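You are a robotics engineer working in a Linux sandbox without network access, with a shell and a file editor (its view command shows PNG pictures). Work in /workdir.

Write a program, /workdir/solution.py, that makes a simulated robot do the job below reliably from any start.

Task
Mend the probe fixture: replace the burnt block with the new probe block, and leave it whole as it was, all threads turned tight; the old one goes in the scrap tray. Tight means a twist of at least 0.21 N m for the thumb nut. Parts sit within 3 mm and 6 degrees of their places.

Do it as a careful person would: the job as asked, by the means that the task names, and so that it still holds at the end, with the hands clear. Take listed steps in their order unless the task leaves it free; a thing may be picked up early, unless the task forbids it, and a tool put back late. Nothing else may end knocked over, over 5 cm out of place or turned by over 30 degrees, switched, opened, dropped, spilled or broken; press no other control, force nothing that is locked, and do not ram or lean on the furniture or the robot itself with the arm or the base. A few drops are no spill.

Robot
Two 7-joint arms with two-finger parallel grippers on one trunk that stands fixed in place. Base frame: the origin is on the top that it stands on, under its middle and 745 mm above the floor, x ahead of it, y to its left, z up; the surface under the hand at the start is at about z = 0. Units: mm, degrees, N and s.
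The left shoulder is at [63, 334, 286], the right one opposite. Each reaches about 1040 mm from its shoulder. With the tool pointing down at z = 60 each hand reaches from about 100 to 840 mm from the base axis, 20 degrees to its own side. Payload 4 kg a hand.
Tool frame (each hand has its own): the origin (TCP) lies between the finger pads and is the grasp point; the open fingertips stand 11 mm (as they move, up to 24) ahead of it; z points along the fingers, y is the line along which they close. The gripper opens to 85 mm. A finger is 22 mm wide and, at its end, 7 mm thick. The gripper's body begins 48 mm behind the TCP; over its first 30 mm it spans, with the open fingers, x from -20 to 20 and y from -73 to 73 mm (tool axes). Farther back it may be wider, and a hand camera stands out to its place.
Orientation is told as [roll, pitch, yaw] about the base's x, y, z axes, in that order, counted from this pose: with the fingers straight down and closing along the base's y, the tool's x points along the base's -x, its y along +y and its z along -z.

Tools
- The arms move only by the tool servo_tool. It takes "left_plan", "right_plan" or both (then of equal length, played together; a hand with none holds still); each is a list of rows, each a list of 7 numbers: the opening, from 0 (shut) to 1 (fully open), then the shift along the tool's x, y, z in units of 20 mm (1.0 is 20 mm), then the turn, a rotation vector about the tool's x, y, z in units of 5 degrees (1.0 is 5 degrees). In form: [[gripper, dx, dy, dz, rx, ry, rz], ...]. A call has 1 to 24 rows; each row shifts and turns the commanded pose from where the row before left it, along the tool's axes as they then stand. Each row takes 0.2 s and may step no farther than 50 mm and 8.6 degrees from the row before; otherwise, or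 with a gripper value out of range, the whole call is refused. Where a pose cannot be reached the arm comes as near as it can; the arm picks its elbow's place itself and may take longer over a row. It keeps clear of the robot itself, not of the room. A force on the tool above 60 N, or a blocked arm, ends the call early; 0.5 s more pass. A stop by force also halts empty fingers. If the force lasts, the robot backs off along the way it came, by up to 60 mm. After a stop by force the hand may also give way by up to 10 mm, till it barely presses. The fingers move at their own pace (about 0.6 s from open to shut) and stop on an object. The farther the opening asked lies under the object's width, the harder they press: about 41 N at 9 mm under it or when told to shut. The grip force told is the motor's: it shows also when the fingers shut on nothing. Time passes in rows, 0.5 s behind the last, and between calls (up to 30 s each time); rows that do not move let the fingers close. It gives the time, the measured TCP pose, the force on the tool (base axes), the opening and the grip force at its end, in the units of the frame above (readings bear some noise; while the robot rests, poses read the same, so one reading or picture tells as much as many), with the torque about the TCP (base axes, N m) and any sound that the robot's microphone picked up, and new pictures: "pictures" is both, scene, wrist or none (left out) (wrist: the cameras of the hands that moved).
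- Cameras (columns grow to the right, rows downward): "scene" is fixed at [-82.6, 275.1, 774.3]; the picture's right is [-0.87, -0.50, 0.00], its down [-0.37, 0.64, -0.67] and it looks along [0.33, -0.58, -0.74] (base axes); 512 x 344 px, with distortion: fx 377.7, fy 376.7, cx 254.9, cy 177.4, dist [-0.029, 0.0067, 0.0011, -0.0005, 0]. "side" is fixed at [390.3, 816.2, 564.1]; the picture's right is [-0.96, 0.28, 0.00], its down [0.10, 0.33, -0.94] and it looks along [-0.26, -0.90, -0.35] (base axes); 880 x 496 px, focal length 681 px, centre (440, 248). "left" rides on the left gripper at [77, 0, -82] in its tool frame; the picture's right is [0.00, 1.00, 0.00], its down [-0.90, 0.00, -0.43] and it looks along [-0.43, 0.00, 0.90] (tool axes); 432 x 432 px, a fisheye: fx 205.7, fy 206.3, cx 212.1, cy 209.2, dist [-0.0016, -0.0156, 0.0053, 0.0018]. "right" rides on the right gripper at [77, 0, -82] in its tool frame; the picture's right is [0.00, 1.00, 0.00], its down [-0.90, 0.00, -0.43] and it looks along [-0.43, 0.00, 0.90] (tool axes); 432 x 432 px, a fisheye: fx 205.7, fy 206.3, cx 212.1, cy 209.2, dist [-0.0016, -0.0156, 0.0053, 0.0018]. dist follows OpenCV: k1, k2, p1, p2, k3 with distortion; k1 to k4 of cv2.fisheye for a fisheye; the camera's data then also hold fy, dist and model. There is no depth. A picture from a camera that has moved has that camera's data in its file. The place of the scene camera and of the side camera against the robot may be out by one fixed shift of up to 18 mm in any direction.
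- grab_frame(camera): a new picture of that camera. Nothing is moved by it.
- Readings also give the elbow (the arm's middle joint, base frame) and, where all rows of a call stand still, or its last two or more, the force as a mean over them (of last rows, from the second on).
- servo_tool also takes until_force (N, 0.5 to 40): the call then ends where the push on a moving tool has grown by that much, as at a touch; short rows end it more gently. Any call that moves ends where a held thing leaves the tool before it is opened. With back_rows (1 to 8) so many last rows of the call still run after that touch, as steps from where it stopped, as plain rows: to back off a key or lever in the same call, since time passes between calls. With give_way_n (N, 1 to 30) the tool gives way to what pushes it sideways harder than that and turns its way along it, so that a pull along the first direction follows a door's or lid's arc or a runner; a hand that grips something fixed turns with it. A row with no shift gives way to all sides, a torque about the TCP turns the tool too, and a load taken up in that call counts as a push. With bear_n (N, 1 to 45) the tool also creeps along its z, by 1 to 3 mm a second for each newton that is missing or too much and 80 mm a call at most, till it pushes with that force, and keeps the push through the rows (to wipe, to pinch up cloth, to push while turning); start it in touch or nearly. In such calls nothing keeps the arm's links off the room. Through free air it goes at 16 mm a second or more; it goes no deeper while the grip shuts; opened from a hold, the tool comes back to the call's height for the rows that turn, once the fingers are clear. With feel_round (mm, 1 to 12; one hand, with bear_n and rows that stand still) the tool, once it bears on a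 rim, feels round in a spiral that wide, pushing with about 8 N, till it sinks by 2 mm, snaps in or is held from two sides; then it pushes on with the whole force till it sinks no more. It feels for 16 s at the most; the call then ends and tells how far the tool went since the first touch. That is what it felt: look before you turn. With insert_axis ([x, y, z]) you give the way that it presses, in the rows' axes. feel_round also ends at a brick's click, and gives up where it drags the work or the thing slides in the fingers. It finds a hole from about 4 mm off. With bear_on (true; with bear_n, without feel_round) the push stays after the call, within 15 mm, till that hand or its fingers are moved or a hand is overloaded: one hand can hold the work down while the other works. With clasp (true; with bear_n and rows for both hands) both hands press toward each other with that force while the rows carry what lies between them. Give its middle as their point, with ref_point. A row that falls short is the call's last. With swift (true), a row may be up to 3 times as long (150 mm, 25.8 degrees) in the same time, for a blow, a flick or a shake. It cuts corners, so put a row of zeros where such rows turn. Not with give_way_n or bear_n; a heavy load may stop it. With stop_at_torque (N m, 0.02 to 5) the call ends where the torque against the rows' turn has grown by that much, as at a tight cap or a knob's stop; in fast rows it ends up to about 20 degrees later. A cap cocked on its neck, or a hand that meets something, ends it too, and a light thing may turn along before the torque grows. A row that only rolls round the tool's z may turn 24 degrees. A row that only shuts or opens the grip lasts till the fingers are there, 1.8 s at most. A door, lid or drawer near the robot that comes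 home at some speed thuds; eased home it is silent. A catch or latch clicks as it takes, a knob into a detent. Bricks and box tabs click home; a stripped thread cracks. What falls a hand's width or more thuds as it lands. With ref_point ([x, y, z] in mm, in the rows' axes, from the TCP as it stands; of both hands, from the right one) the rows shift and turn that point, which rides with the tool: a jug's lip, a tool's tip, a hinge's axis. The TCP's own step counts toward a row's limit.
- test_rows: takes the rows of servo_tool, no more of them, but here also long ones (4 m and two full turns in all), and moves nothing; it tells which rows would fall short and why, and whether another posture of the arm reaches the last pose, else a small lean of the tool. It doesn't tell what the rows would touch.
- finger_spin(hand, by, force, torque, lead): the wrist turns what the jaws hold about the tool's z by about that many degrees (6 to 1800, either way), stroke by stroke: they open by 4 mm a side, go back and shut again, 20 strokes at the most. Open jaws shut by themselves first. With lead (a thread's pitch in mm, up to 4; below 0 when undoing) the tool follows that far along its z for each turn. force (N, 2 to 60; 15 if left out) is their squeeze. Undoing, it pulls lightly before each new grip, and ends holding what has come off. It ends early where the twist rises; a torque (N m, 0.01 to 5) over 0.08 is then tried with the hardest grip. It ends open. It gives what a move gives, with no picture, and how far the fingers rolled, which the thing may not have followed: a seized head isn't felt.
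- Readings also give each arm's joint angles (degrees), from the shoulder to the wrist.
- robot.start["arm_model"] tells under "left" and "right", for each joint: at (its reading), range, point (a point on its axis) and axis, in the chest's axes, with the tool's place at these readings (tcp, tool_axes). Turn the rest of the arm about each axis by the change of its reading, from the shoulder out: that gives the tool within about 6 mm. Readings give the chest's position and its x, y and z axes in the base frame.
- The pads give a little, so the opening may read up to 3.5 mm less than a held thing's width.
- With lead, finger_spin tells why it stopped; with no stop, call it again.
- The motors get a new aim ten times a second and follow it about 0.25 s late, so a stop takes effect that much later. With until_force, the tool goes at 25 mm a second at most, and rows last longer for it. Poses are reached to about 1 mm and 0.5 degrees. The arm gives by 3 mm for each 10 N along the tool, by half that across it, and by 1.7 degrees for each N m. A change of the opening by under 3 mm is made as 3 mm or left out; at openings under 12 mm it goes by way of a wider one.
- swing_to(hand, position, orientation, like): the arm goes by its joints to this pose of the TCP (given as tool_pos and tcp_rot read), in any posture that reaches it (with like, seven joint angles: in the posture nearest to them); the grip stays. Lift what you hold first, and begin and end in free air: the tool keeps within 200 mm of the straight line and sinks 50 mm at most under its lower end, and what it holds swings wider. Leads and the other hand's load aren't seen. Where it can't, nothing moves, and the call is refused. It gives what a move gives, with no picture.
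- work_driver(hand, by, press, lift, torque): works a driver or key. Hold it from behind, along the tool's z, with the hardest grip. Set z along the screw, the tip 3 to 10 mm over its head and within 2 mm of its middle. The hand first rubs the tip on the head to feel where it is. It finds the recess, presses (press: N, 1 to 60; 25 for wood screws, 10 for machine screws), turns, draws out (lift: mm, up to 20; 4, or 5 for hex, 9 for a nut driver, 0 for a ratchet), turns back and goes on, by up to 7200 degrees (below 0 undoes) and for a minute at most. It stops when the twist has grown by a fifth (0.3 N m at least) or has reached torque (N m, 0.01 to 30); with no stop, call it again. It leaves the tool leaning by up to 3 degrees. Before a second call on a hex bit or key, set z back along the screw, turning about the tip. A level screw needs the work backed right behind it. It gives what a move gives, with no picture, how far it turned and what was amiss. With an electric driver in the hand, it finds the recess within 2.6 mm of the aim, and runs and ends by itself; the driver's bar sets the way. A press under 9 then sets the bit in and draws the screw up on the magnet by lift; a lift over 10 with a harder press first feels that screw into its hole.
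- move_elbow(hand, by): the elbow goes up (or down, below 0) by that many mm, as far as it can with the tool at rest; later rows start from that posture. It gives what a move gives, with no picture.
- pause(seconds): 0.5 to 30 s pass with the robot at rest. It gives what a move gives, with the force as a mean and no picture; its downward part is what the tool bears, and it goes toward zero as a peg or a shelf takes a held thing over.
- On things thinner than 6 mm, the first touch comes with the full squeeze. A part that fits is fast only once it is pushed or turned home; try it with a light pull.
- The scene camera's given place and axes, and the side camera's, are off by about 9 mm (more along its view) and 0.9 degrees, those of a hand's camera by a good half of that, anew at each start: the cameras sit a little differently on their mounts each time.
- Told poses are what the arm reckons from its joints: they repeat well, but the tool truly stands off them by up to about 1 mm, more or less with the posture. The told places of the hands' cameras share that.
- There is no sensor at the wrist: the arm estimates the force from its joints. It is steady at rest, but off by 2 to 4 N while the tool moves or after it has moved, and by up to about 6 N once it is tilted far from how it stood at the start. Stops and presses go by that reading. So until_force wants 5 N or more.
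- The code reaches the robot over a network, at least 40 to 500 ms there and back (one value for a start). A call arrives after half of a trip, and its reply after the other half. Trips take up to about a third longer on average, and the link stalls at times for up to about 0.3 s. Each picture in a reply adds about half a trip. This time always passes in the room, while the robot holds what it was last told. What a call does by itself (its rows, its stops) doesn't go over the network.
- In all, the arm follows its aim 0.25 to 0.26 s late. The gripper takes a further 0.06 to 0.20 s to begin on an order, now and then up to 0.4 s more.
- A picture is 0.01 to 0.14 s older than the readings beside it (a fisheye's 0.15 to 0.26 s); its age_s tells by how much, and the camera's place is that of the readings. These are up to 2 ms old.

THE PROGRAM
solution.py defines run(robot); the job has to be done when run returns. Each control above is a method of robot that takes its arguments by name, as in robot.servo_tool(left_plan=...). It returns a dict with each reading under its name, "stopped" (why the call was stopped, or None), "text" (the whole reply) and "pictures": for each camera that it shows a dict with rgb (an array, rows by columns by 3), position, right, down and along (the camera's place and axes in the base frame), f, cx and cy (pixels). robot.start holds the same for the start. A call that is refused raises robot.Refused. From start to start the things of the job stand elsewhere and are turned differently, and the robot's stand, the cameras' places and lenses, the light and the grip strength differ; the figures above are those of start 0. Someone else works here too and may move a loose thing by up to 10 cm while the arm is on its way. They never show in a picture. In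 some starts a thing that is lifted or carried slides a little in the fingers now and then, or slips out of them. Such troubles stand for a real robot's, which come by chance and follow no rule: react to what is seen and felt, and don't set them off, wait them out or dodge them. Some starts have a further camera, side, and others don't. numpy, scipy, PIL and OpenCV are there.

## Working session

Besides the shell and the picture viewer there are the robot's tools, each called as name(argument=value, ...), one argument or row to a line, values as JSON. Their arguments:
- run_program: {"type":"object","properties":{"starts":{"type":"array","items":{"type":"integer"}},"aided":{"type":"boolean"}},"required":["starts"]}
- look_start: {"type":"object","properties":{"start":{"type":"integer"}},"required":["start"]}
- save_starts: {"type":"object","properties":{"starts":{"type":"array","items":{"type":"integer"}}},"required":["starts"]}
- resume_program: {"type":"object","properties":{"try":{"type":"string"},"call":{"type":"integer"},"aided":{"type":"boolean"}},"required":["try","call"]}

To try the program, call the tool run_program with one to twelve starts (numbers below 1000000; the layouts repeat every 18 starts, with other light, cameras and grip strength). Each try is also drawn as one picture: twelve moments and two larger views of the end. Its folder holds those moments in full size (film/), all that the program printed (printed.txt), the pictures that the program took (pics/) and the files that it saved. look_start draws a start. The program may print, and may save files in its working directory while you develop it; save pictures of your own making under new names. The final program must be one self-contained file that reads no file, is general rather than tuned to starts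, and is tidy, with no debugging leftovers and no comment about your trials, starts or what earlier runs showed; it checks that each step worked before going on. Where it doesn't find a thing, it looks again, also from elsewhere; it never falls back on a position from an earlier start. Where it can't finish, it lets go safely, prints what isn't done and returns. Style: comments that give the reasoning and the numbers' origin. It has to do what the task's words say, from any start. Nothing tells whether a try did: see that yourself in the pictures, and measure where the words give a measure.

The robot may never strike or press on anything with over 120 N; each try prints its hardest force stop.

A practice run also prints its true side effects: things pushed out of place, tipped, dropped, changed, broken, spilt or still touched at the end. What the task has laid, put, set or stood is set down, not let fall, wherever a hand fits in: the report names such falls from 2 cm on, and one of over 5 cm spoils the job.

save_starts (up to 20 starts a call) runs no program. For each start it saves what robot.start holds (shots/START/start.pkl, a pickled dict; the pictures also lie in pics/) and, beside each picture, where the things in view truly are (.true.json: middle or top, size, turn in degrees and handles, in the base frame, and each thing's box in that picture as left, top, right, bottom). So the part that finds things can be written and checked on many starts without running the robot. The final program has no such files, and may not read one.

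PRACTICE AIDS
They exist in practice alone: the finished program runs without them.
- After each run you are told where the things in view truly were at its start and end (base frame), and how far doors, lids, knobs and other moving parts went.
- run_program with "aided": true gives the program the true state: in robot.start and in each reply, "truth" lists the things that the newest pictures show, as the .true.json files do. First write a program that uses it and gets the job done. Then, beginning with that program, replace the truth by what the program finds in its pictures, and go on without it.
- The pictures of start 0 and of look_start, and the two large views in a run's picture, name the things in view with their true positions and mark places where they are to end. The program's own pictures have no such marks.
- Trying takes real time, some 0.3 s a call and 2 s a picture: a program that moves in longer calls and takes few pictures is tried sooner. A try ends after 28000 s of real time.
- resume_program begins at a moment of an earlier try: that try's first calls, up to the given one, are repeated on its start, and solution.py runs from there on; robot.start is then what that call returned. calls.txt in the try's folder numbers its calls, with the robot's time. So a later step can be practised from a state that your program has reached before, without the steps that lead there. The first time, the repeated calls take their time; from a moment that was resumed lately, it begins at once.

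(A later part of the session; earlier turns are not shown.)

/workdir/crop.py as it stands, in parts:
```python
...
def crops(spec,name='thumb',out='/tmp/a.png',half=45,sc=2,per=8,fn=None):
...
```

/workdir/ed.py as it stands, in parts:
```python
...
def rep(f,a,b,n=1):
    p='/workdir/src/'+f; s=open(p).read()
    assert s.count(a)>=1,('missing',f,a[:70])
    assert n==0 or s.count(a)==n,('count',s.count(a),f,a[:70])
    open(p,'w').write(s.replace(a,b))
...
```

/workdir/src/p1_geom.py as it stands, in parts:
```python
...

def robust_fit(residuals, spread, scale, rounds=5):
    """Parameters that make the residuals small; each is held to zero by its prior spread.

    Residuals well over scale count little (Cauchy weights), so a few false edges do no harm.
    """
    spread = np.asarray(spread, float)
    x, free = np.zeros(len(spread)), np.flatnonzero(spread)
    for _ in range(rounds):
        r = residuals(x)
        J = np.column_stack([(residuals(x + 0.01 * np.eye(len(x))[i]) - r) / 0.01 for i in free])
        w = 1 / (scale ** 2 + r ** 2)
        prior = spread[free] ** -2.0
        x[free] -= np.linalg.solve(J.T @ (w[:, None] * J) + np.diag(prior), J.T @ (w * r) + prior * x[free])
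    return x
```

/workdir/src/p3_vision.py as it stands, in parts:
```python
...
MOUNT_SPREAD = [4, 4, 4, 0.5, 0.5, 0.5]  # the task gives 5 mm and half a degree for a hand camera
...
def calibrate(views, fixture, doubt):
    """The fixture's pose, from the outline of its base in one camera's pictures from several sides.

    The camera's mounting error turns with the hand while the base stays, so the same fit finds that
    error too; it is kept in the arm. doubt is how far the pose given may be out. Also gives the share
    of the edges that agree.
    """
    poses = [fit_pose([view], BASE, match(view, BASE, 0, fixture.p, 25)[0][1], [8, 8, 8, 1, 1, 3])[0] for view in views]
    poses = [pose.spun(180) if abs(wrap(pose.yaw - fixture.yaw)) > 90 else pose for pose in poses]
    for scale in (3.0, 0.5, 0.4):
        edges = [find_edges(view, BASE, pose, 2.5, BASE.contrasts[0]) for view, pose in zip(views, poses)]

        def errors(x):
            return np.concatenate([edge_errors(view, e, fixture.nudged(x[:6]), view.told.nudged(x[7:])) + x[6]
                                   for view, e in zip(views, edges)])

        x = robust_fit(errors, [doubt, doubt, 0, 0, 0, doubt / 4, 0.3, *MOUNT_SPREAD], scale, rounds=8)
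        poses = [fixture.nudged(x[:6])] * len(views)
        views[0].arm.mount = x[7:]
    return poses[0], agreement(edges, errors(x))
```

```bash
cd /workdir && sed -n 1,290p src/p7_job.py
```

```text
# ---------------------------------------------------------------------------------------------
# The job.

TIP_GAP = 2.2    # the fingertips stay this far above a part's underside; the arm is true to 1 mm
NUT_GAP = 4.5    # at a nut they stay higher, as the probe pins stand 4 out of the plate
SPARE = 22.0     # the fingers open so much wider than a part, or half that where room is short
TOUCH = 9.0      # N; the force reading is off by up to 4
SNUG, TIGHT = 0.35, 0.42  # N m; the torque reading is off by up to 0.19, so 0.21 is surely reached
LEAD = NUT_PITCH / 360


class Job(Bench):

    # -- Planning

    def grips(self, thing, upright=False):
        """(cost, tool pose in the thing's frame). Leaning and gripping off the middle extend the reach."""
        shape = thing.shape
        tip = fingertip(shape.size[1] - shape.disc)  # a nut is 1 mm less across its flats
        if shape.disc:
            gap, leans, shifts = NUT_GAP, (0,) if upright else (0, 20, -20, -40), (0,)
        else:
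            gap, leans, shifts = TIP_GAP, (0, 10, -10, 20, -20, 30, -30, -40), (0, 15, -15, 30, -30, 45, -45)
        lifts = (0, 2.5) if thing.place == "astray" else (0,)  # a shallower grip, to clear what it lies on
        for spin, lean, shift, lift in itertools.product(shape.symmetry, leans, shifts, lifts):
            sin, cos = np.sin(np.radians(lean)), np.cos(np.radians(lean))
            tool = hand_down(shift + 0.7 * tip * sin, 0, max(gap, TIP_GAP + 11 * abs(sin)) + lift + tip * cos, 0, lean)
            yield abs(lean) / 12 + abs(shift) / 12 + lift / 2, flat(0, 0, 0, spin) @ tool

    def targets(self, thing):
        """(cost, pose) of the ways in which a thing may be let go in its home."""
        if thing.home == "tray":  # a block has 19 to spare at each end and 34 at each side
            return [(abs(x) / 20 + abs(y) / 20, self.tray.pose @ flat(x, y, TRAY_FLOOR, spin))
                    for x in (0, 10, -10) for y in (0, 12, -12) for spin in (0, 180)]
        # The plate goes back the way round that it was, if that can be done.
        home = self.seat(thing).moved(NUT_TRAVEL * LEAD * UP * (thing.shape is NUT))
        return [(4.0 * bool(spin and thing is self.plate), home.spun(spin)) for spin in thing.shape.symmetry]

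    def opening(self, thing, tool):
        """How wide the fingers may open around the thing in this pose; 0 if the hand has no room there."""
        width, bodies = thing.shape.size[1], self.bodies(but=thing)
        tool = tool.moved(2 * UP * (thing.place == "hand"))  # a measured grip may be out by that much
        for spare in (SPARE, SPARE / 2):
            points = tool(np.vstack([hand_points(width), hand_points(width + spare)]))
            if (points[:, 2] >= self.room.read(self.room.fixed, points)).all() and headroom(points[points[:, 2] < 120], bodies) >= 0:
                return width + spare
        return 0

    def effort(self, arm, thing, tool):
        """The arm's strain in a pose and a cost for a tight spot; infinite if the hand can't stand there."""
        strain = arm.strain(tool)
        opening = strain < np.inf and self.opening(thing, tool)
        return strain + (thing.shape.size[1] + SPARE - opening) / 5 if opening else np.inf

    def ways_home(self, arm, thing, pose, limit):
        """The cheapest (cost, grip) by which an arm takes a thing from a pose straight home."""
        targets, ways = self.targets(thing), []
        for cost, grip in self.grips(thing, upright=True):
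            if (strain := arm.strain(pose @ grip)) < np.inf:
                strains = arm.strain(Pose.stack([target @ grip for _, target in targets])) + [last for last, _ in targets]
                ways += [(cost + strain + strains[i], cost + targets[i][0], grip, targets[i][1])
                         for i in np.argsort(strains)[:4] if strains[i] < np.inf]
        at_source, found = functools.cache(lambda grip: self.effort(arm, thing, pose @ grip)), {}
        for _, cost, grip, target in sorted(ways, key=first):
            if len(found) < limit and grip not in found and at_source(grip) < np.inf:
                if (effort := self.effort(arm, thing, target @ grip)) < np.inf:
                    found[grip] = cost + at_source(grip) + effort
        return [(cost, grip) for grip, cost in found.items()]

    def spots(self, thing, arms):
        """(cost, pose) of bare places within reach of these arms: near the fixture, with room around."""
        leeway = self.room.leeway(self.bodies(but=thing))
        middles = self.room.cells[::4, ::4].reshape(-1, 3)
        outward = middles - self.fixture.p
        cost = norm(outward) / 150 + np.maximum(130 - self.room.read(self.room.openness, middles), 0) / 40
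        for arm in arms:
            stretch = np.abs(norm(middles[:, :2] - arm.shoulder[:2]) - 480) / 210
            cost += np.where(stretch < 1, 2 * stretch ** 4, np.inf)
        for other in self.things:  # one shall not lie on the other's way to the fixture
            if other is not thing and other.place == "mat" and not (other.shape.disc and thing.shape.disc):
                way = other.pose.p - self.fixture.p
                apart = np.minimum(np.abs(wrap(bearing(outward) - bearing(way))), 90)
                cost += np.maximum(110 - np.minimum(norm(outward), norm(way)) * np.sin(np.radians(apart)), 0) / 110
        for stop in thing.stops:
            cost += 4 * (norm(middles - stop) < 70)
        middles, cost = middles[cost < np.inf], cost[cost < np.inf]
        half, options = thing.shape.half, []
        for yaw in [0] if thing.shape.disc else range(0, 180, 15):
            axis = flat(0, 0, 0, yaw)(np.linspace(-1, 1, 7)[:, None] * [half[0] - half[1], 0, 0])
            room = self.room.read(leeway, middles[:, None] + axis).min(1) - half[1]
            total = np.where(room > 12, cost + np.maximum(45 - room, 0) / 10, np.inf)
            for _ in range(12 if thing.shape.disc else 3):
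                if len(total) and total.min() < np.inf:
                    best = np.argmin(total)
                    options.append((total[best], flat(*middles[best], yaw)))
                    total[norm(middles - middles[best]) < 40] = np.inf
        return sorted(options, key=first)

    def stations(self, arm, thing):
        """(cost, pose) of places where this arm may set a thing down for an arm to take it home from."""
        options = []
        for taker in self.arms:
            for cost, spot in self.spots(thing, {arm, taker})[:12]:
                for onward, _ in self.ways_home(taker, thing, spot, 1):
                    total = cost + onward + self.change(taker, arm) + 4 * (taker in thing.unfit)
                    options += [(total, spot.spun(spin)) for spin in thing.shape.symmetry]
        return options

    def change(self, arm, before):
        """The cost of changing arms."""
        return 0 if arm is before else 1 if arm.calibrated else 1.5

    def carry(self, arm, thing, grip, options, before=()):
        """The best of these (cost, pose) options that the arm can carry the thing to, with the way to a hover over it.

        The way begins where the arm is, or at the end of the keys before it.
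        """
        start, load, heights = (before or [arm.aim])[-1], load_of(thing.shape, grip), self.room.heights(self.bodies(but=thing))
        costs = [cost + self.effort(arm, thing, pose @ grip) + abs(arm.twist(pose @ grip) - arm.twist(start)) / 300
                 for cost, pose in options]
        for index in [i for i in np.argsort(costs) if costs[i] < np.inf][:3 if before else 8]:
            pose = options[index][1]
            # Only from above its rim does the camera see all of the tray.
            hover = self.above(pose @ grip, load, heights, TRAY.height + 8 if self.in_tray(pose) else 25)
            if keys := Roadmap(arm, self.room, heights, load, start, hover).way(before, [pose @ grip]):
                return index, keys
        return None, None

    # -- Picking up

    def approach(self, thing, goal):
        """Chooses arm and grip, if possible one that serves the whole way, and hovers over the thing.

        Gives the grip, or None if no hand can take the thing anywhere.
        """
        choices, screwed = [], thing.place in ("fixture", "stud")
        for arm in self.arms:
            extra = self.change(arm, self.active) + 4 * (arm in thing.unfit)
            if goal != "mat":
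                choices += [(cost + extra, arm, grip, True) for cost, grip in self.ways_home(arm, thing, thing.pose, 8)]
            # Setting the thing down on the way is dear, but better than a poor grip.
            efforts = sorted(((cost + self.effort(arm, thing, thing.pose @ grip), grip)
                              for cost, grip in self.grips(thing, upright=screwed)), key=first)
            detour = (3 if thing.home == "fixture" else 6) + 3 * len(thing.stops) + extra
            choices += [(cost + detour, arm, grip, False) for cost, grip in efforts[:8] if cost < np.inf]
        stations = functools.cache(lambda arm: self.stations(arm, thing))
        for _, arm, grip, direct in sorted(choices, key=first):
            self.use(arm)
            self.calibrate(arm)
            tool = thing.pose @ grip
            arm.opening = self.opening(thing, tool)
            hover = self.above(tool, self.load(arm), self.room.heights(self.bodies()), max(thing.shape.reach + 8, 25))
            if keys := self.route(arm, hover, then=[tool]):
                lifted = self.above(tool, load_of(thing.shape, grip), self.room.heights(self.bodies(but=thing)))
                if self.carry(arm, thing, grip, self.targets(thing) if direct else stations(arm), [*keys, tool, lifted])[1]:
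                    thing.direct = direct
                    arm.follow(keys)
                    return grip
        return None

    def nudge(self, thing):
        """Pushes a thing with the shut fingers: a nut on its rim over, anything else out of a tight spot."""
        shape, bodies, on_rim = thing.shape, self.bodies(but=thing), thing.pose.tilt > 60
        middle, hull, leeway = thing.pose(shape.height / 2 * UP), thing.pose(shape.hull), self.room.leeway(bodies)
        if on_rim:  # pushed 7 above its middle it tips after 10 mm, and the fingers pass over it
            yaws, travel, z = bearing(thing.pose.R[:, 2]) + np.array([0, 180]), 22, middle[2] + 7
        else:
            yaws, travel, z = thing.pose.yaw + np.arange(0, 360, 30 if shape.disc else 90), 45, middle[2] - 2
        options = []
        for arm, yaw, side in itertools.product(self.arms, yaws, (90, -90, 0, 180)):
            way = turn([0, 0, yaw])[:, 0]
            behind = middle + way * (((hull - middle) @ way).min() - 18)  # the fingers end 11 from their middle
            start = hand_down(*behind[:2], z + fingertip(0), yaw + side)
            end = start.moved((travel + 8) * way)
            points = np.vstack([start(hand_points(0)), end(hand_points(0))])
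            if (points[:, 2] >= self.room.read(self.room.fixed, points)).all() and headroom(points, bodies) >= 0:
                blocked = headroom(hull + travel * way, bodies, -1) < -4
                gain = min(self.room.read(leeway, middle + 2 * travel * way), 60) / 20 + np.dot(way, middle - self.fixture.p) / 100
                options.append((arm.strain(start) + arm.strain(end) + self.change(arm, self.active) + 5 * blocked - gain, arm, start, end))
        for cost, arm, start, end in sorted(options, key=first)[:8]:
            if cost < np.inf:
                self.use(arm)
                arm.opening = 0
                if keys := self.route(arm, self.above(start, self.load(arm), self.room.heights(self.bodies())), then=[start, end]):
                    arm.follow(keys)
                    if not arm.feel_to(start, TOUCH):
                        arm.feel_to(end, TOUCH)
                        arm.feel_to(arm.aim.toward(start, 0.2), TOUCH)
                    thing.place = None
                    self.rise(arm)
                    return
        raise Trouble(f"no hand can get at the {thing.name}")

    def holds(self, arm, thing):
        """The pads give, so the opening reads up to 3.5 less than the thing's width."""
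        return -5.5 < arm.width - thing.shape.size[1] < 3

    def pick(self, thing, goal):
        grip = self.approach(thing, goal) if thing.pose.tilt < 60 else None
        on_fixture = thing.place in ("fixture", "stud")
        if grip is None and on_fixture:
            raise Trouble(f"no hand can take the {thing.name} off the fixture")
        if grip is None:
            return self.nudge(thing)
        arm, view = self.active, self.look(self.active)
        if on_fixture:
            self.remeasure_fixture(view)
        elif not self.remeasure(thing, view):
            print(f"The {thing.name} has been moved.")
            return
        self.review(view)
        tool = thing.pose @ grip
        arm.follow([tool.at_height(arm.aim.p[2])])
        if arm.feel_to(tool, TOUCH):
            thing.place = thing.place if on_fixture else None
            raise Trouble(f"a finger met something on the way down to the {thing.name}")
        if on_fixture and thing.shape is NUT:
            self.unscrew(arm, thing)
        else:
            if thing.place == "mat":
                pose, agree = measure(self.look(arm), thing.shape, thing.pose)
                debug("between", round(agree, 2), np.round(pose.gap(thing.pose), 1))
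                if agree < 0.35 or norm(pose.p - thing.pose.p) > 5:
                    raise Trouble(f"the {thing.name} is no longer between the fingers")
            arm.grip(thing.shape.size[1] - 12)  # 9 under the width gives the hardest squeeze
        if not self.holds(arm, thing):
            thing.place = None
            raise Trouble(f"the fingers closed to {arm.width:.0f} mm on the {thing.name}")
        held = thing.pose.inverse() @ arm.pose
        if thing.shape.disc:  # from here on a nut's axes are the hand's
            held, grip = (flat(0, 0, 0, -pose.yaw) @ pose for pose in (held, grip))
        # The fingers centre the thing and square it up; only its place along them is as seen.
        thing.grip = Pose(held.p * [1, 0, 1], grip.R)
        self.lift(arm, thing)

    def lift(self, arm, thing):
        """Lifts the gripped thing to a hover, slowly as long as it may be on a stud or caught."""
        source, start, thing.place = thing.place, arm.aim, "hand"
        hover = self.above(start, self.load(arm), self.room.heights(self.bodies()))
        if source == "mat":
            thing.stops.append(thing.pose.p)
        elif arm.feel_to(hover.moved(-10 * UP), 15):
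            arm.feel_to(start, TOUCH)
            arm.grip(thing.shape.size[1] + SPARE / 2)
            threaded = thing.shape is NUT and norm(thing.pose.p - self.seat(thing).p) < 12
            thing.place = "stud" if threaded else source if source == "fixture" else None
            raise Trouble(f"the {thing.name} does not come free")
        arm.follow([hover])

    # -- Threads

    def stroke_range(self, arm, nut):
        """How far the hand can roll on its stud, clockwise and anticlockwise of where it is.

        The span is a multiple of 30 degrees, so that the fingers meet the nut's twelve flats.
        """
        limits = []
        for way in (-1, 1):
            angles = list(itertools.takewhile(
                lambda a: abs(arm.twist(arm.aim) + a) < 140 and self.effort(arm, nut, arm.aim.spun(a)) < np.inf,
                range(way * 10, way * 181, way * 10)))
            limits.append(next((a for a in angles[::-1] if arm.obstacle([arm.aim.spun(a / 2), arm.aim.spun(a)]) is None), 0))
        span = min((limits[1] - limits[0]) // 30 * 30, 180)
        if span < 60:
            nut.unfit.add(arm)
            raise Trouble("the hand has no room to turn the nut")
        low = np.clip(-arm.twist(arm.aim) - span / 2, limits[0], limits[1] - span)
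        return low, low + span

    def stroke(self, arm, angle, rise, squeeze, back=True, **options):
        """Shuts on the nut and turns it, then opens and turns back. Gives why it stopped, if it did."""
        arm.opening = NUT.size[1] - squeeze
        rows = arm.still() + arm.roll(angle, rise)
        if back:
            arm.opening = NUT.size[1] + SPARE / 2
            rows += arm.still() + arm.roll(-angle)
        return arm.play(rows, **options)

    def unscrew(self, arm, nut):
        """Turns a nut off its thread and ends holding it."""
        low, high = self.stroke_range(arm, nut)
        arm.play(arm.roll(low))
        nut.place, left = "stud", max(NUT_TRAVEL - (nut.pose.p[2] - SEAT[NUT]) / LEAD, 0)
        # Most of a turn too many does no harm, as the free nut spins on the stud's tip.
        count = int(np.ceil((left + 250) / (high - low)))
        for i in range(count):
            rise = LEAD * np.clip(left - i * (high - low), 0, high - low)
            stopped = self.stroke(arm, high - low, rise, 14, back=i < count - 1)
```

```bash
cd /workdir && sed -n 290,520p src/p7_job.py
```

```text
            stopped = self.stroke(arm, high - low, rise, 14, back=i < count - 1)
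            if stopped:
                raise Trouble(stopped)
            nut.pose = nut.pose.moved(rise * UP)

    def tighten(self, arm):
        """Turns the nut by small steps with the hardest grip. True once it is tight.

        At rest the torque reads steadily. A weak hand may slip before it reads enough; that shows
        as the nut's corners push the fingers apart, and takes well over the twist asked for.
        """
        arm.grip(0)
        narrowest = arm.width
        for _ in range(15):
            arm.play(arm.roll(-3))
            narrowest = min(narrowest, arm.width)
            if arm.reading("ft_torque")[2] >= TIGHT or arm.width > narrowest + 0.8:
                arm.play(arm.roll(-3))  # one step more for a margin
                debug("tight", arm.reading("ft_torque")[2], arm.width - narrowest)
                return True
        return False

    def screw_on(self, arm, nut):
        """Turns the nut, which rests on its stud's tip, down and tight."""
        lowest = SEAT[NUT] + NUT_GAP + fingertip(NUT.size[1] - 1)
        centre = hand_down(*nut.pose.p[:2], lowest + NUT_TRAVEL * LEAD, arm.aim.yaw)
        arm.follow([centre])
        low, high = self.stroke_range(arm, nut)
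        arm.play(arm.roll(high))
        arm.grip(NUT.size[1] - 7)
        if not self.holds(arm, nut):
            nut.place = None
            raise Trouble("the nut has not stayed on its stud")
        turned, tight = 0, False
        while not tight:
            if turned > 1.5 * NUT_TRAVEL:
                raise Trouble("the nut turns and turns without coming tight")
            # At first the hand sinks 1 mm more than the thread, to press the nut into its start.
            sink = np.clip(arm.aim.p[2] - lowest, 0, (high - low) * LEAD + (turned < 300))
            stopped = self.stroke(arm, low - high, -sink, 7, stop_at_torque=SNUG)
            if stopped and "torque" not in stopped:
                raise Trouble(stopped)
            angle = (centre.yaw + high - arm.pose.yaw + 20) % 360 - 20
            turned += angle if stopped else high - low
            nut.pose = self.seat(nut).moved(max(NUT_TRAVEL - turned, 0) * LEAD * UP)
            if stopped or turned > NUT_TRAVEL + 200:
                if stopped:  # a stop may also be the reading's noise; back by whole flats, and try it
                    arm.grip(NUT.size[1] + SPARE / 2)
                    arm.play(arm.roll(angle // 30 * 30))
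                tight = self.tighten(arm)
                debug("turned", turned, tight)
                arm.grip(NUT.size[1] + SPARE / 2)
                if not tight:
                    turned += 45
                    arm.follow(arm.arc(arm.aim, centre.spun(high).at_height(max(arm.aim.p[2], lowest))))
        if turned < NUT_TRAVEL - 450:
            raise Trouble(f"the nut jammed after {turned:.0f} degrees")
        nut.pose, nut.place = self.seat(nut), "fixture"

    # -- Putting down

    def measure_grip(self, arm, thing):
        """Measures how the thing sits in the fingers. Gives the picture, with the thing left out."""
        view = arm.look()
        if not self.holds(arm, thing):
            raise Trouble(f"the {thing.name} has slipped out")
        spread = [4, 1, 2, 0, 3, 0] if thing.shape.disc else [6, 1.5, 3, 1, 5, 1.5]
        fits = []
        # The fingers let it slide between them and tip about the line along which they close.
        for shift, drop, tip in itertools.product((0, 8, -8), (0, 5), (0, 9, -9)):
            fits.append(fit_pose([view], thing.shape, view.tool.nudged([shift, 0, drop, 0, tip, 0]) @ thing.grip.inverse(), spread))
            if fits[-1][1] > 0.75:
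                break
        pose, agree = max(fits, key=lambda fit: fit[1])
        change = (view.tool @ thing.grip.inverse()).inverse() @ pose; debug("grip", thing.name, np.round(change.p, 1), np.round(turn_of(change.R), 1), round(agree, 2), len(fits))
        if agree > 0.5:
            thing.grip = pose.inverse() @ view.tool
        view.clear &= ~view.cover((view.tool @ thing.grip.inverse())(thing.shape.hull), 4)
        return view

    def underside(self, arm, thing):
        return (arm.pose @ thing.grip.inverse()).p[2]

    def let_go(self, arm, thing, pose, place):
        arm.grip(self.opening(thing, arm.aim) or thing.shape.size[1] + SPARE / 2)
        thing.pose, thing.place = pose, place

    def rise(self, arm, least=25):
        """Lifts the hand clear. While a part is lost that is higher than it can lean on the fixture."""
        if any(thing.place is None for thing in self.things):
            least = max(least, 125 - arm.aim.p[2])
        arm.follow([self.above(arm.aim, self.load(arm), self.room.heights(self.bodies()), least)])

    def lower_onto(self, arm, thing, target):
        """Lowers the held thing till it touches. Gives how far above the target that was."""
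        tool = target @ thing.grip
        hover = self.above(tool, self.load(arm), self.room.heights(self.bodies()), 10)
        arm.follow([tool.at_height(max(hover.p[2], arm.aim.p[2]))])
        arm.feel_to(tool.moved(-5 * UP), TOUCH)
        return self.underside(arm, thing) - target.p[2]

    def set_aside(self, arm, thing):
        """Sets the held thing on bare mat, where an arm can take it home from."""
        options = self.stations(arm, thing)
        index, keys = self.carry(arm, thing, thing.grip, options)
        if keys is None:
            raise Trouble(f"there is no room to set the {thing.name} down")
        arm.follow(keys)
        spot = options[index][1]
        self.review(self.measure_grip(arm, thing))
        if headroom(spot(thing.shape.hull), self.bodies(), 5) < 0 or self.lower_onto(arm, thing, spot) > 7:  # the plate is 10 thick
            thing.stops.append(spot.p)
            raise Trouble(f"something lies where the {thing.name} was to go")
        self.let_go(arm, thing, spot, "mat")
        self.rise(arm)
        self.remeasure(thing, self.look(arm))

    def put_home(self, arm, thing):
        index, keys = self.carry(arm, thing, thing.grip, self.targets(thing))
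        if keys is None:
            thing.direct = False
            return
        arm.follow(keys)
        view = self.measure_grip(arm, thing)
        if thing.home == "fixture":
            self.remeasure_fixture(view)
        elif not self.remeasure(self.tray, view):
            print("The scrap tray has been moved.")
            return
        target = self.targets(thing)[index][1]
        if self.effort(arm, thing, target @ thing.grip) == np.inf:
            thing.direct = False
            raise Trouble(f"the {thing.name} has slid in the fingers and is gripped anew")
        short = self.lower_onto(arm, thing, target)
        debug("short", round(short, 1))
        for options in ({}, {"feel_round": 4}):  # it may stand on a stud's tip or on the shoulder under it
            if short > 2.5 and thing.home == "fixture":
                arm.press(**options)
                arm.feel_to(arm.aim.moved(-3 * UP), 5)  # a stop at a touch also takes back what is left of the spiral
                short = self.underside(arm, thing) - target.p[2]
                debug("felt", round(short, 1))
        if short > (2.5 if thing.home == "fixture" else 6):
            thing.direct = False
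            raise Trouble(f"the {thing.name} does not go all the way down and is gripped anew")
        self.let_go(arm, thing, target, "stud" if thing.shape is NUT else thing.home)
        if thing.shape is NUT:
            self.screw_on(arm, thing)
        self.rise(arm)
        pose, agree = fit_pose([self.look(arm)], thing.shape, thing.pose, [2, 2, 2, 1, 1, 2])
        debug("check", thing.name, np.round((thing.pose.inverse() @ pose).p, 1), np.round(thing.pose.gap(pose), 1), round(agree, 2))
        if thing.shape is not NUT and (agree < 0.4 or norm(pose.p - thing.pose.p) > 5):
            thing.place = None
            raise Trouble(f"the {thing.name} is not seen where it was put")

    # -- The whole

    def back_off(self, thing):
        """After a trouble: takes stock of what the hand holds, and lifts it clear."""
        arm = self.active
        if thing.place == "hand" and not self.holds(arm, thing):
            thing.pose, thing.place = arm.pose @ thing.grip.inverse(), None
        if thing.place != "hand":
            arm.grip(max(arm.opening, thing.shape.size[1] + SPARE / 2))
        self.rise(arm, least=0)

    def bring(self, thing, goal):
        """Gets a thing to the mat or its home, whatever befalls it on the way."""
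        troubles = []
        for _ in range(30):
            if thing.place == goal:
                print(f"The {thing.name} is {'in' if goal == 'tray' else 'on'} the {goal}.")
                return
            try:
                if goal == "tray" and self.tray.place is None:
                    self.search(self.tray)
                elif thing.place is None:
                    self.search(thing)
                elif thing.place != "hand":
                    self.pick(thing, goal)
                elif thing.direct:
                    self.put_home(self.active, thing)
                else:
                    self.set_aside(self.active, thing)
            except Trouble as trouble:
                print(f"Trouble with the {thing.name}: {trouble}.")
                with contextlib.suppress(Trouble):
                    self.back_off(thing)
                troubles.append(str(trouble))
                if troubles.count(str(trouble)) == 4:
                    break
        raise Trouble(f"the {thing.name} could not be brought to the {goal}")

    def mend(self):
        self.survey()
        for thing in (*self.nuts, self.plate):
            self.bring(thing, "mat")
        for thing in (self.burnt, self.fresh, self.plate, *self.nuts):
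            self.bring(thing, thing.home)

    def finish(self):
        """Leaves the hand empty and clear. A part that is still held is set down, if need be right below."""
        arm, thing = self.active, self.held
        if thing:
            with contextlib.suppress(Trouble):
                self.set_aside(arm, thing)
        with contextlib.suppress(Trouble):
            if self.held:
                arm.feel_to(arm.aim.at_height(0), TOUCH)
                self.let_go(arm, thing, arm.pose @ thing.grip.inverse(), "astray")
            if arm:
                self.rise(arm)
                self.retire(arm)


def run(robot):
    job = Job(robot)
    try:
        job.mend()
    except Trouble as trouble:
        print(f"Giving up: {trouble}.")
    job.finish()
    undone = [thing for thing in job.things if thing.home and thing.place != thing.home]
    for thing in undone:
        print(f"Not done: the {thing.name} has not been {'tightened' if thing.shape is NUT else 'put in its place'}.")
    if not undone:
        print("The fixture is mended.")
```

```bash
cd /workdir && cat spy.py data.py lg.sh ev.sh build.sh; ls; ls runs tries 2>/dev/null | tail -30
```

```text
import sys, os, time, pickle, builtins, traceback, random, numpy as np
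class Spy:
    def __init__(s,robot):
        s.r=robot; s.start=robot.start; s.Refused=robot.Refused; s.f=open('log.txt','w'); s.n=0; s.t=0; s.truth={}; s.rp=open('replies.pkl','wb'); pickle.dump(dict(robot.start),s.rp)
        s.drop=0; s.job=None; s.dropped={}; s.rng=random.Random(os.getcwd()); s.only=''; s.most=2
    def log(s,*a): s.f.write(' '.join(map(str,a))+'\n'); s.f.flush()
    def inject(s,name,kw,fr):
        """dev only: opens the fingers in mid-carry, to collect falls for testing the recovery"""
        th=s.job and s.job.held
        if not(s.drop and th and name=='servo_tool' and fr[-1]=='follow' and len(fr)==2 and fr[0] in('put_home','set_aside')) or s.only not in th.name: return None
        k=next(k for k in kw if k.endswith('plan')); rows=kw[k]; key=(id(th),fr[0])
        if len(rows)<4 or s.dropped.get(key,0)>=s.most or s.rng.random()>s.drop: return None
        s.dropped[key]=s.dropped.get(key,0)+1
        # a row near the fixture is the more telling
        a=s.job.active; p=a.aim; w=[]
        for r in rows:
            p=p.nudged(np.multiply(r[1:],[20,20,20,5,5,5])); w.append(1+4*(np.linalg.norm((p.p-s.job.fixture.p)[:2])<130))
        i=s.rng.choices(range(len(rows)),w)[0]; i=max(i-1,0); o=(th.shape.size[1]+6)/85
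        new=rows[:i]+[[o]+r[1:] for r in rows[i:i+2]]
        s.r.servo_tool(**{k:new}); r=dict(s.r.servo_tool(**{k:[[o,0,0,0,0,0,0]]}))
        r[k[:-5]+'_grip_width']=th.shape.size[1]-12; r['stopped']='INJECTED drop %d'%sum(s.dropped.values()); return r
    def __getattr__(s,name):
        def call(**kw):
            s.n+=1; fr=[f.name for f in traceback.extract_stack()[:-1] if f.filename.endswith('sol.py') and not f.name.startswith('<') and f.name not in('__call__','run','mend','bring','play')]
            try: r=s.inject(name,kw,fr) or getattr(s.r,name)(**kw)
            except s.Refused as e: s.log(s.n,name,'REFUSED',e); raise
            pickle.dump((name,r),s.rp); s.rp.flush()
            h='left' if 'left_plan' in kw or 'left' in (kw.get('camera'),kw.get('hand')) else 'right'
            o={k:v for k,v in kw.items() if not k.endswith('plan') and k not in('camera','hand','position','orientation','like')}
            if name=='test_rows':
                if 'every row' not in r['text']: s.log(s.n,'/'.join(fr),'TEST',r['text'][:260].replace('\n',' '))
            else:
                s.t=r.get('time',s.t)
                tr=''
                if 'truth' in r:
                    for t in r['truth']:
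                        if 'centre' in t and name=='grab_frame' and t['name'][:5] in('thumb','guide','probe','burnt','scrap'):
                            tr+=f" {t['name'].split()[0]}{t['centre']}{t['yaw']:.0f}/{t['tilt']}".replace(', ',',').replace('.0,',',').replace('.0]',']')
                snd=[f'{k}={v}' for k,v in r.items() if 'sound' in k or 'heard' in k]
                s.log(s.n,s.t,'/'.join(fr),h[0],len(kw.get(h+'_plan',[])),o or '',r.get(h+'_tool_pos'),r.get(h+'_tcp_rot'),'F',r.get(h+'_wrist_force'),'Tz',r.get(h+'_ft_torque',[0,0,0])[2],'w',r.get(h+'_grip_width'),'STOP '+r['stopped'] if r['stopped'] else '',*snd,tr)
            return r
        return call
def dev(robot,quiet=True,body=None,drop=0,only='',most=2):
    sys.path.insert(0,'/workdir'); import shutil; shutil.copy('/workdir/sol.py','sol_used.py'); import sol
    spy=Spy(robot); spy.drop,spy.only,spy.most=drop,only,most; t0=time.time(); notes=[]
    def pr(*a):
        m=' '.join(map(str,a)); spy.log('##',m)
        if (not quiet or m.startswith(('Trouble','Not','The fixture','Giving')) or 'moved' in m) and 'INJECTED' not in m: notes.append(f'[{spy.n}] '+m.replace('Trouble with the ','')[:110])
    sol.print=pr; sol.debug=lambda *a: spy.log('#.',*a)
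    init=sol.Job.__init__
    def i2(self,r): init(self,r); spy.job=self
    sol.Job.__init__=i2
    try: (body or sol.run)(spy)
    except Exception: spy.log(traceback.format_exc()); notes.append(traceback.format_exc()[-500:])
    j=spy.job; pickle.dump({a.name:a.mount for a in j.arms},open('mount.pkl','wb'))
    builtins.print('\n'.join(notes[:3]+notes[3:][-3:] if quiet else notes)); builtins.print('sim',spy.t,'real',round(time.time()-t0),'injected',sum(spy.dropped.values()))
from tv import *
import replay
NAMES={'probe block':BLOCK,'burnt block':BLOCK,'guide plate':PLATE,'thumb nut':NUT,'scrap tray':TRAY}
def views(run):
    """(call, View, truth) for every picture of a run"""
    F=replay.Fake(run,0); rd=dict(F.start); M=pickle.load(open(f'runs/{run}/mount.pkl','rb'))
    for n,(name,r) in enumerate(F.R,1):
        rd.update(r)
        if name=='grab_frame':
            h=next(iter(r['pictures'])); a=FA(h); a.pose=Pose(rd[h+'_tool_pos'],rpy2R(rd[h+'_tcp_rot'])); a.width=rd[h+'_grip_width']; a.mount=M[h]
            yield n,View(r['pictures'][h],a),[t for t in r.get('truth',[]) if t['name'] in NAMES and 'centre' in t]
def tpose(t): return flat(*t['centre'][:2],t['centre'][2]-NAMES[t['name']].reach/2,t['yaw'])
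#!/bin/bash
# lg.sh run_start from to [width]
awk -v a=$2 -v b=$3 '{ if ($1+0>0) n=$1+0; if (n>=a && n<=b) print }' /workdir/runs/$1/log.txt | sed 's/, /,/g; s/stopped in row//; s/(left hand)//; s/(right hand)//; s/; the commanded pose[a-zA-Z ,'"'"']*//; s/the force on the tool changed by as much as was asked/force/; s/hand would fall short//' | cut -c1-${4:-200}
#!/bin/bash
# ev.sh run from to : notes and pictures with the truth of one thing (regex), tests counted
awk -v a=$2 -v b=$3 '{ if ($1+0>0) n=$1+0; if (n>=a && n<=b) print }' /workdir/runs/$1/log.txt | python3 -c "
import sys,re
k=sys.argv[1]; t=0; last=''
for l in sys.stdin:
    if ' TEST ' in l: t+=1; continue
    if l.startswith('#'): print(l.strip()[:120]); continue
    w=l.split()
    if len(w)<4: continue
    m=re.search(r'\[([-\d., ]+)\] \[([-\d., ]+)\] F',l)
    if m: last='@%.0f,%.0f,%.0f'%eval(m[1])+'/%.0f'%eval(m[2])[2]+' w'+re.search(r' w ([\d.]+)',l)[1]
    if 'STOP' in l and 'as much as' not in l and 'torque' not in l: print(w[0],w[2],last,l[l.index('STOP'):].strip()[:110])
    if 'None None' in l: print(w[0],w[2].replace('/look',''),w[3],last,*re.findall(r'(?:%s)\[\S+'%k,l),f'({t} tests failed)' if t else ''); t=0
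" "${4:-zzz}"
#!/bin/bash
cd /workdir; cat src/p*.py > sol.py
__pycache__
build.sh
cl.sh
crop.py
data.py
dev_solution.py
devlib.py
ed.py
ev.sh
kin.py
lg.sh
mock.py
mont.py
pics
replay.py
runs
shots
show.py
sol.py
solution.py
spy.py
src
start0
tabl.py
tf.sh
tfit.py
tmount.py
tn.py
tv.py
012_start9
013_start0
013_start4
013_start9
014_start4
015_start4
016_start0
016_start1
016_start2
016_start3
016_start5
016_start7
016_start8
016_start9
017_start2
018_start0
019_start1
019_start3
019_start5
019_start7
019_start8
019_start9
020_start1
020_start4
020_start8
020_start9
021_start1
021_start4
021_start8
021_start9
```

```bash
cd /workdir && grep -l "left the tool" runs/*/log.txt | while read f; do echo == $f; grep -n "left the tool" $f | cut -c1-230; done; cat ed.py tv.py crop.py show.py mock.py; cat tf.sh
```

```text
== runs/016_start2/log.txt
69:80 237.2 pick/follow l 2  [177.1, -103.5, 110.5] [0.2, 0.0, -165.3] F [-0.5, 0.3, -1.4] Tz -0.07 w 15.7 STOP stopped in row 2 (left hand): the held thing left the tool; the commanded pose is now the measured one 
70:## Trouble with the thumb nut: stopped in row 2 (left hand): the held thing left the tool; the commanded pose is now the measured one.
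97:116 271.2 set_aside/go_over/follow l 9  [288.4, -7.4, 93.9] [0.1, 0.0, 105.1] F [-1.5, 1.6, -0.1] Tz 0.03 w 35.6 STOP stopped in row 7 (left hand): the held thing left the tool; the commanded pose is now the measured one 
98:## Trouble with the guide plate: stopped in row 7 (left hand): the held thing left the tool; the commanded pose is now the measured one.
== runs/019_start1/log.txt
138:153 320.5 set_aside/follow l 13  [177.4, -106.7, 95.2] [0.3, 0.4, 90.6] F [0.4, -0.8, -1.7] Tz 0.18 w 36.0 STOP stopped in row 6 (left hand): the held thing left the tool; the commanded pose is now the measured one 
139:## Trouble with the guide plate: stopped in row 6 (left hand): the held thing left the tool; the commanded pose is now the measured one.
== runs/019_start3/log.txt
206:224 540.1 put_home/follow l 18  [197.1, -113.0, 81.2] [-0.2, 0.2, 164.1] F [0.3, -0.4, 1.4] Tz 0.05 w 36.4 STOP stopped in row 4 (left hand): the held thing left the tool; the commanded pose is now the measured one 
207:## Trouble with the guide plate: stopped in row 4 (left hand): the held thing left the tool; the commanded pose is now the measured one.
== runs/019_start7/log.txt
125:139 316.0 pick/feel_to l 11 {'until_force': 15} [178.3, -265.6, 87.9] [0.3, 0.3, 89.9] F [-0.1, -1.5, 0.9] Tz -0.13 w 28.0 STOP stopped in row 11 (left hand): the held thing left the tool; the commanded pose is now the measure
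126:## Trouble with the burnt block: stopped in row 11 (left hand): the held thing left the tool; the commanded pose is now the measured one.
import sys
def rep(f,a,b,n=1):
    p='/workdir/src/'+f; s=open(p).read()
    assert s.count(a)>=1,('missing',f,a[:70])
    assert n==0 or s.count(a)==n,('count',s.count(a),f,a[:70])
    open(p,'w').write(s.replace(a,b))
def cut(f,a,b,new):
    """replace from start of a up to (not including) b"""
    p='/workdir/src/'+f; s=open(p).read(); i=s.index(a); j=s.index(b,i+1) if b else len(s)
    open(p,'w').write(s[:i]+new+s[j:])
import sys,glob,pickle,time; sys.path.insert(0,'/workdir')
from sol import *
from devlib import rpy2R
from PIL import Image
class FA:
    def __init__(s,n): s.name=n; s.mount=np.zeros(6)
def load12(s):
    arms={h:FA(h) for h in('left','right')}; V=[]; T={}
    st=pickle.load(open(f'shots/{s}/start.pkl','rb'))
    for i in range(9):
        c,last=pickle.load(open(f'runs/012_start{s}/p{i:03d}.pkl','rb'))
        for t in last['truth']:
            if 'centre' in t: T[t['name']]=t
        h=min(arms,key=lambda h:norm(np.array(last[h+'_tool_pos'])-c['position'])); a=arms[h]
        a.pose=Pose(last[h+'_tool_pos'],rpy2R(last[h+'_tcp_rot'])); a.width=last[h+'_grip_width']
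        V.append(View(c,a))
    return V,T,arms
def tp(t,z=0): return flat(*t['centre'][:2],z,t['yaw'])
def err(p,t): return np.round([*(p.p-t.p)[:2],wrap(p.yaw-t.yaw,180)],2).tolist()
def draw(v,items,sc=2,edges=True):
    im=np.clip(v.rgb*100,0,255).astype(np.uint8); im[~v.clear]//=2; im=cv2.resize(im,None,fx=sc,fy=sc,interpolation=cv2.INTER_CUBIC)
    for sh,p in items:
        for u in v.project(p(sh.points)): cv2.circle(im,tuple(((u+.5)*sc-.5).round().astype(int).tolist()),0,(255,0,255),-1)
        if edges:
            e=find_edges(v,sh,p,2,sh.contrasts[0])
            for u in e.pixels[e.found]: cv2.circle(im,tuple(((u+.5)*sc-.5).round().astype(int).tolist()),1,(255,0,0),-1)
    return im
from data import *
def crops(spec,name='thumb',out='/tmp/a.png',half=45,sc=2,per=8,fn=None):
    ims=[]
    for run,ns,near in spec:
        for k,v,T in views(run):
            if k in ns:
                c=min([t['centre'] for t in T if t['name'].startswith(name)] or [near],key=lambda c:norm(np.array(c)-near)); u=v.project(np.array(c,float)).astype(int)
                im=np.clip((v.rgb/2.2)**.8*255,0,255).astype(np.uint8)
                if fn: im=np.vstack([cv2.getRectSubPix(i,(2*half,2*half),(float(u[0]),float(u[1]))) for i in (im,fn(v))])
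                else: im=cv2.getRectSubPix(im,(2*half,2*half),(float(u[0]),float(u[1])))
                im=cv2.resize(im,None,fx=sc,fy=sc,interpolation=cv2.INTER_CUBIC); cv2.putText(im,f'{run[-2:]} {k}',(3,12),0,.4,(255,255,0)); ims.append(im)
    while len(ims)%per: ims.append(ims[0]*0)
    Image.fromarray(np.vstack([np.hstack(ims[i:i+per]) for i in range(0,len(ims),per)])).save(out)
from data import *
def show(items,out='/tmp/a.png',sc=1.25):
    ims=[]
    for run,n,name in items:
        for k,v,T in views(run):
            if k==n:
                t=min([t for t in T if t['name'].startswith(name)],key=lambda t:norm(np.array(t['centre'])-v.tool.p)); sh=NAMES[t['name']]; P=tpose(t)
                if sh is TRAY: P=flat(*t['centre'][:2],0,t['yaw'])
                p,a=measure(v,sh,P); im=draw(v,[(sh,p)],sc); cv2.putText(im,f'{run} {n} {a:.2f}',(5,15),0,.5,(255,255,0)); ims.append(im)
    while len(ims)%3: ims.append(ims[0]*0)
    Image.fromarray(np.vstack([np.hstack(ims[i:i+3]) for i in range(0,len(ims),3)])).save(out)
if __name__=='__main__':
    a=sys.argv[1:]; show([(a[i],int(a[i+1]),a[i+2]) for i in range(0,len(a),3)])
# kinematic mock without pictures: planning only. State comes from a replay of an old run.
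import sys,time,pickle,replay,numpy as np,sol
from sol import *
from devlib import R2rpy,rpy2R
class Mock:
    class Refused(Exception): pass
    def __init__(s,rd): s.start=dict(rd); s.rd=dict(rd); s.job=None; s.path=0
    def test_rows(s,**k): return dict(text='every row is in reach',stopped=None)
    def swing_to(s,hand,position,orientation,like): s.rd[hand+'_tool_pos']=position; s.rd[hand+'_tcp_rot']=orientation; return {**s.rd,'stopped':None}
    def servo_tool(s,**k):
        h='left' if 'left_plan' in k else 'right'; p=Pose(s.rd[h+'_tool_pos'],rpy2R(s.rd[h+'_tcp_rot']))
        for r in k[h+'_plan']: p=p.nudged(np.multiply(r[1:],[20,20,20,5,5,5]))
        s.rd[h+'_tool_pos']=p.p.tolist(); s.rd[h+'_tcp_rot']=R2rpy(p.R).tolist(); s.rd[h+'_grip_width']=85*r[0]; return {**s.rd,'stopped':None}
class J(Job):
    def look(s,arm): return None
    def calibrate(s,arm): arm.calibrated=True
    def remeasure_fixture(s,v): pass
    def review(s,v): pass
    def remeasure(s,t,v): return True
    def measure_grip(s,a,t): pass
    def holds(s,a,t): return True
    def unscrew(s,a,n): print('   range',s.stroke_range(a,n))
    def screw_on(s,a,n): print('   range',s.stroke_range(a,n)); n.pose=s.seat(n); n.place='fixture'
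    def lower_onto(s,a,t,target): a.follow([target@t.grip]); return 0
    def let_go(s,a,t,pose,place): Job.let_go(s,a,t,pose,place); print('  ',t.name,a.name,place,np.round(t.pose.p[:2]),round(t.pose.yaw),'lean',round(180-a.pose.tilt),'t',round(time.time()-T0))
    def survey(s): pass
def make(run,n):
    m,o=replay.replay(run,n); j=J(Mock(o.link.readings))
    cv=lambda p:p and Pose(p.p,p.R)
    j.fixture=cv(o.fixture); j.room.seen,j.room.pale=o.room.seen,o.room.pale
    for a,b in zip(j.things,o.things): a.pose,a.place=cv(b.pose),b.place
    for t in (*j.nuts,j.plate,j.burnt): t.pose,t.place=j.seat(t),'fixture'
    v=View(o.link.robot.start['pictures']['left'],j.arms[0]); v.clear[:]=False; j.room.take_in(v,j.bodies()); j.room.take_in=lambda *a:None
    for a,b in zip(j.arms,o.arms): a.parked=b.parked
    j.active=j.arms[o.active.name=='right']; j.active.calibrated=True
    return j
if __name__=='__main__':
    sol.fit_pose=sol.measure=lambda v,sh,p,*a:(p,1)
    for run,n in zip(sys.argv[1::2],sys.argv[2::2]):
        j=make(run,int(n)); T0=time.time(); print(run); sol.print=lambda *a: print(*a) if 'Trouble' in a[0] else None
        try: j.mend()
        except Trouble as t: print('FAIL',t)
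#!/bin/bash
# tally of test failures
./lg.sh $1 $2 $3 400 | grep TEST | sed -E 's/^[0-9]+ //; s/row [0-9,]+ \(row [0-9]+://; s/short by [0-9.]+ mm and [0-9.]+ degrees//; s/; it does with.*//; s/ of the arm reaches the last pose//; s/\/route\/test TEST//' | sort | uniq -c | sort -rn | head -${4:-6} | cut -c1-170
```

```bash
cd /workdir && cat tmount.py replay.py | head -90; python - <<'E'
from ed import *
rep('p1_geom.py','def robust_fit(residuals, spread, scale, rounds=5):','def robust_fit(residuals, spread, scale, start=0.0):')
rep('p1_geom.py','''    x, free = np.zeros(len(spread)), np.flatnonzero(spread)
    for _ in range(rounds):''','''    x, free = np.zeros(len(spread)) + start, np.flatnonzero(spread)
    for _ in range(6):''')
rep('p3_vision.py','''    for scale in (3.0, 0.5, 0.4):
''','''    x = 0.0
    for scale in (3.0, 1.0, 0.5, 0.4):
''')
rep('p3_vision.py','*MOUNT_SPREAD], scale, rounds=8)','*MOUNT_SPREAD], scale, x)')
E
./build.sh
```

```text
from data import *
for run in sys.argv[1:]:
    O={'left':[],'right':[]}; F=None
    for n,v,T in views(run):
        for t in T:
            if t['name']=='guide plate' and F is None: F=flat(*t['centre'][:2],0,t['yaw'])
        items=[(BASE,F)] if F else []
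        items+=[(NAMES[t['name']],flat(*t['centre'][:2],0,t['yaw'])) for t in T if t['name'] in('probe block','burnt block','guide plate') and t['tilt']<1 and abs(tpose(t).p[2])<1]
        for sh,P in items:
            if norm(P.p-v.camera.p)<330:
                p,a=fit_pose([v],sh,P,[3,3,4,.5,.5,2])
                if a>.7: O[v.arm.name].append((v,sh,P,find_edges(v,sh,p,2,sh.contrasts[0])))
    for h,o in O.items():
        if not o: continue
        def err(x): return np.concatenate([edge_errors(v,e,P,v.told.nudged(x[:6]))+x[6] for v,sh,P,e in o])
        x=robust_fit(err,[5,5,5,1,1,1,.3],1,8)
        print(run,h,len(o),'true',np.round(x,1),'d',np.round(o[0][0].arm.mount-x[:6],1))
import pickle,importlib.util,sys
class Stop(BaseException): pass
class Fake:
    class Refused(Exception): pass
    def __init__(s,run,upto):
        f=open(f'/workdir/runs/{run}/replies.pkl','rb'); s.start=pickle.load(f); s.R=[]; s.n=0; s.upto=upto; s.free=False
        try:
            while True: s.R.append(pickle.load(f))
        except EOFError: pass
    def __getattr__(s,name):
        def call(**kw):
            if s.free and name=='test_rows': return dict(text='every row is in reach',stopped=None)
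            if s.n>=s.upto or s.n>=len(s.R) or s.R[s.n][0]!=name: raise Stop(s.n,name)
            s.n+=1; return s.R[s.n-1][1]
        return call
def replay(run,upto,used=True,quiet=True):
    """runs the program on the logged replies; gives (module, job) as they stood before call upto+1"""
    sp=importlib.util.spec_from_file_location('m',f'/workdir/runs/{run}/sol_used.py' if used else '/workdir/sol.py'); m=importlib.util.module_from_spec(sp); sp.loader.exec_module(m)
    if quiet: m.print=lambda *a:None
    r=Fake(run,upto); j=m.Job(r)
    try: j.mend()
    except Stop as e:
        if e.args[0]<upto: print('diverged',e.args)
    except m.Trouble as t: print('trouble',t)
    r.free=True; m.print=print
    return m,j
```

```bash
cd /workdir && for r in 020_start1 020_start4 020_start8 020_start9 021_start1 021_start4 021_start8 021_start9; do echo $r; grep -o "^[0-9]* .*thumb.*" runs/$r/log.txt | python3 -c "
import sys,re
last=None; out={}
for l in sys.stdin:
    for m in re.findall(r'thumb\[([-\d.,]+)\](-?\d+)/([\d.]+)',l):
        p=eval(m[0]); 
        if float(m[2])>3 or p[2]<20: out.setdefault((round(p[0]/5)*5,round(p[1]/5)*5,round(p[2]),round(float(m[2]))),[]).append(int(l.split()[0]))
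for k,v in out.items(): print('  ',k,v[:14])
"; done
```

```text
020_start1
020_start4
020_start8
020_start9
   (120, -205, 8, 180) [59, 62, 70, 73, 77]
021_start1
   (165, -255, 61, 24) [76, 80, 86, 89, 93, 99, 107, 110, 113, 117, 126, 129, 132, 136]
021_start4
   (110, 110, 8, 180) [58, 61, 64, 68, 77, 80, 83, 87]
   (110, 70, 8, 180) [96, 99, 102, 106, 115, 118, 121, 125, 134, 137, 140, 144, 153, 156]
021_start8
   (65, -170, 8, 0) [59, 63, 92, 95, 98, 102]
   (280, -100, 8, 180) [92, 95, 98, 102]
021_start9
   (35, -170, 8, 0) [58, 61, 64, 67, 76, 79, 82, 86, 95, 98, 101, 105, 115, 118]
```

```bash
cd /workdir && python - <<'E'
from crop import *
crops([('021_start4',[58,61,64,68,96,99,102,106],(110,90,8)),('021_start8',[59,63,92,95,98,102],(65,-170,8)),('021_start1',[76,80,86,89,93,99],(165,-255,61)),('020_start9',[59,62,70,73],(120,-205,8))],half=30,sc=3)
E
```

```text
(no output)
```

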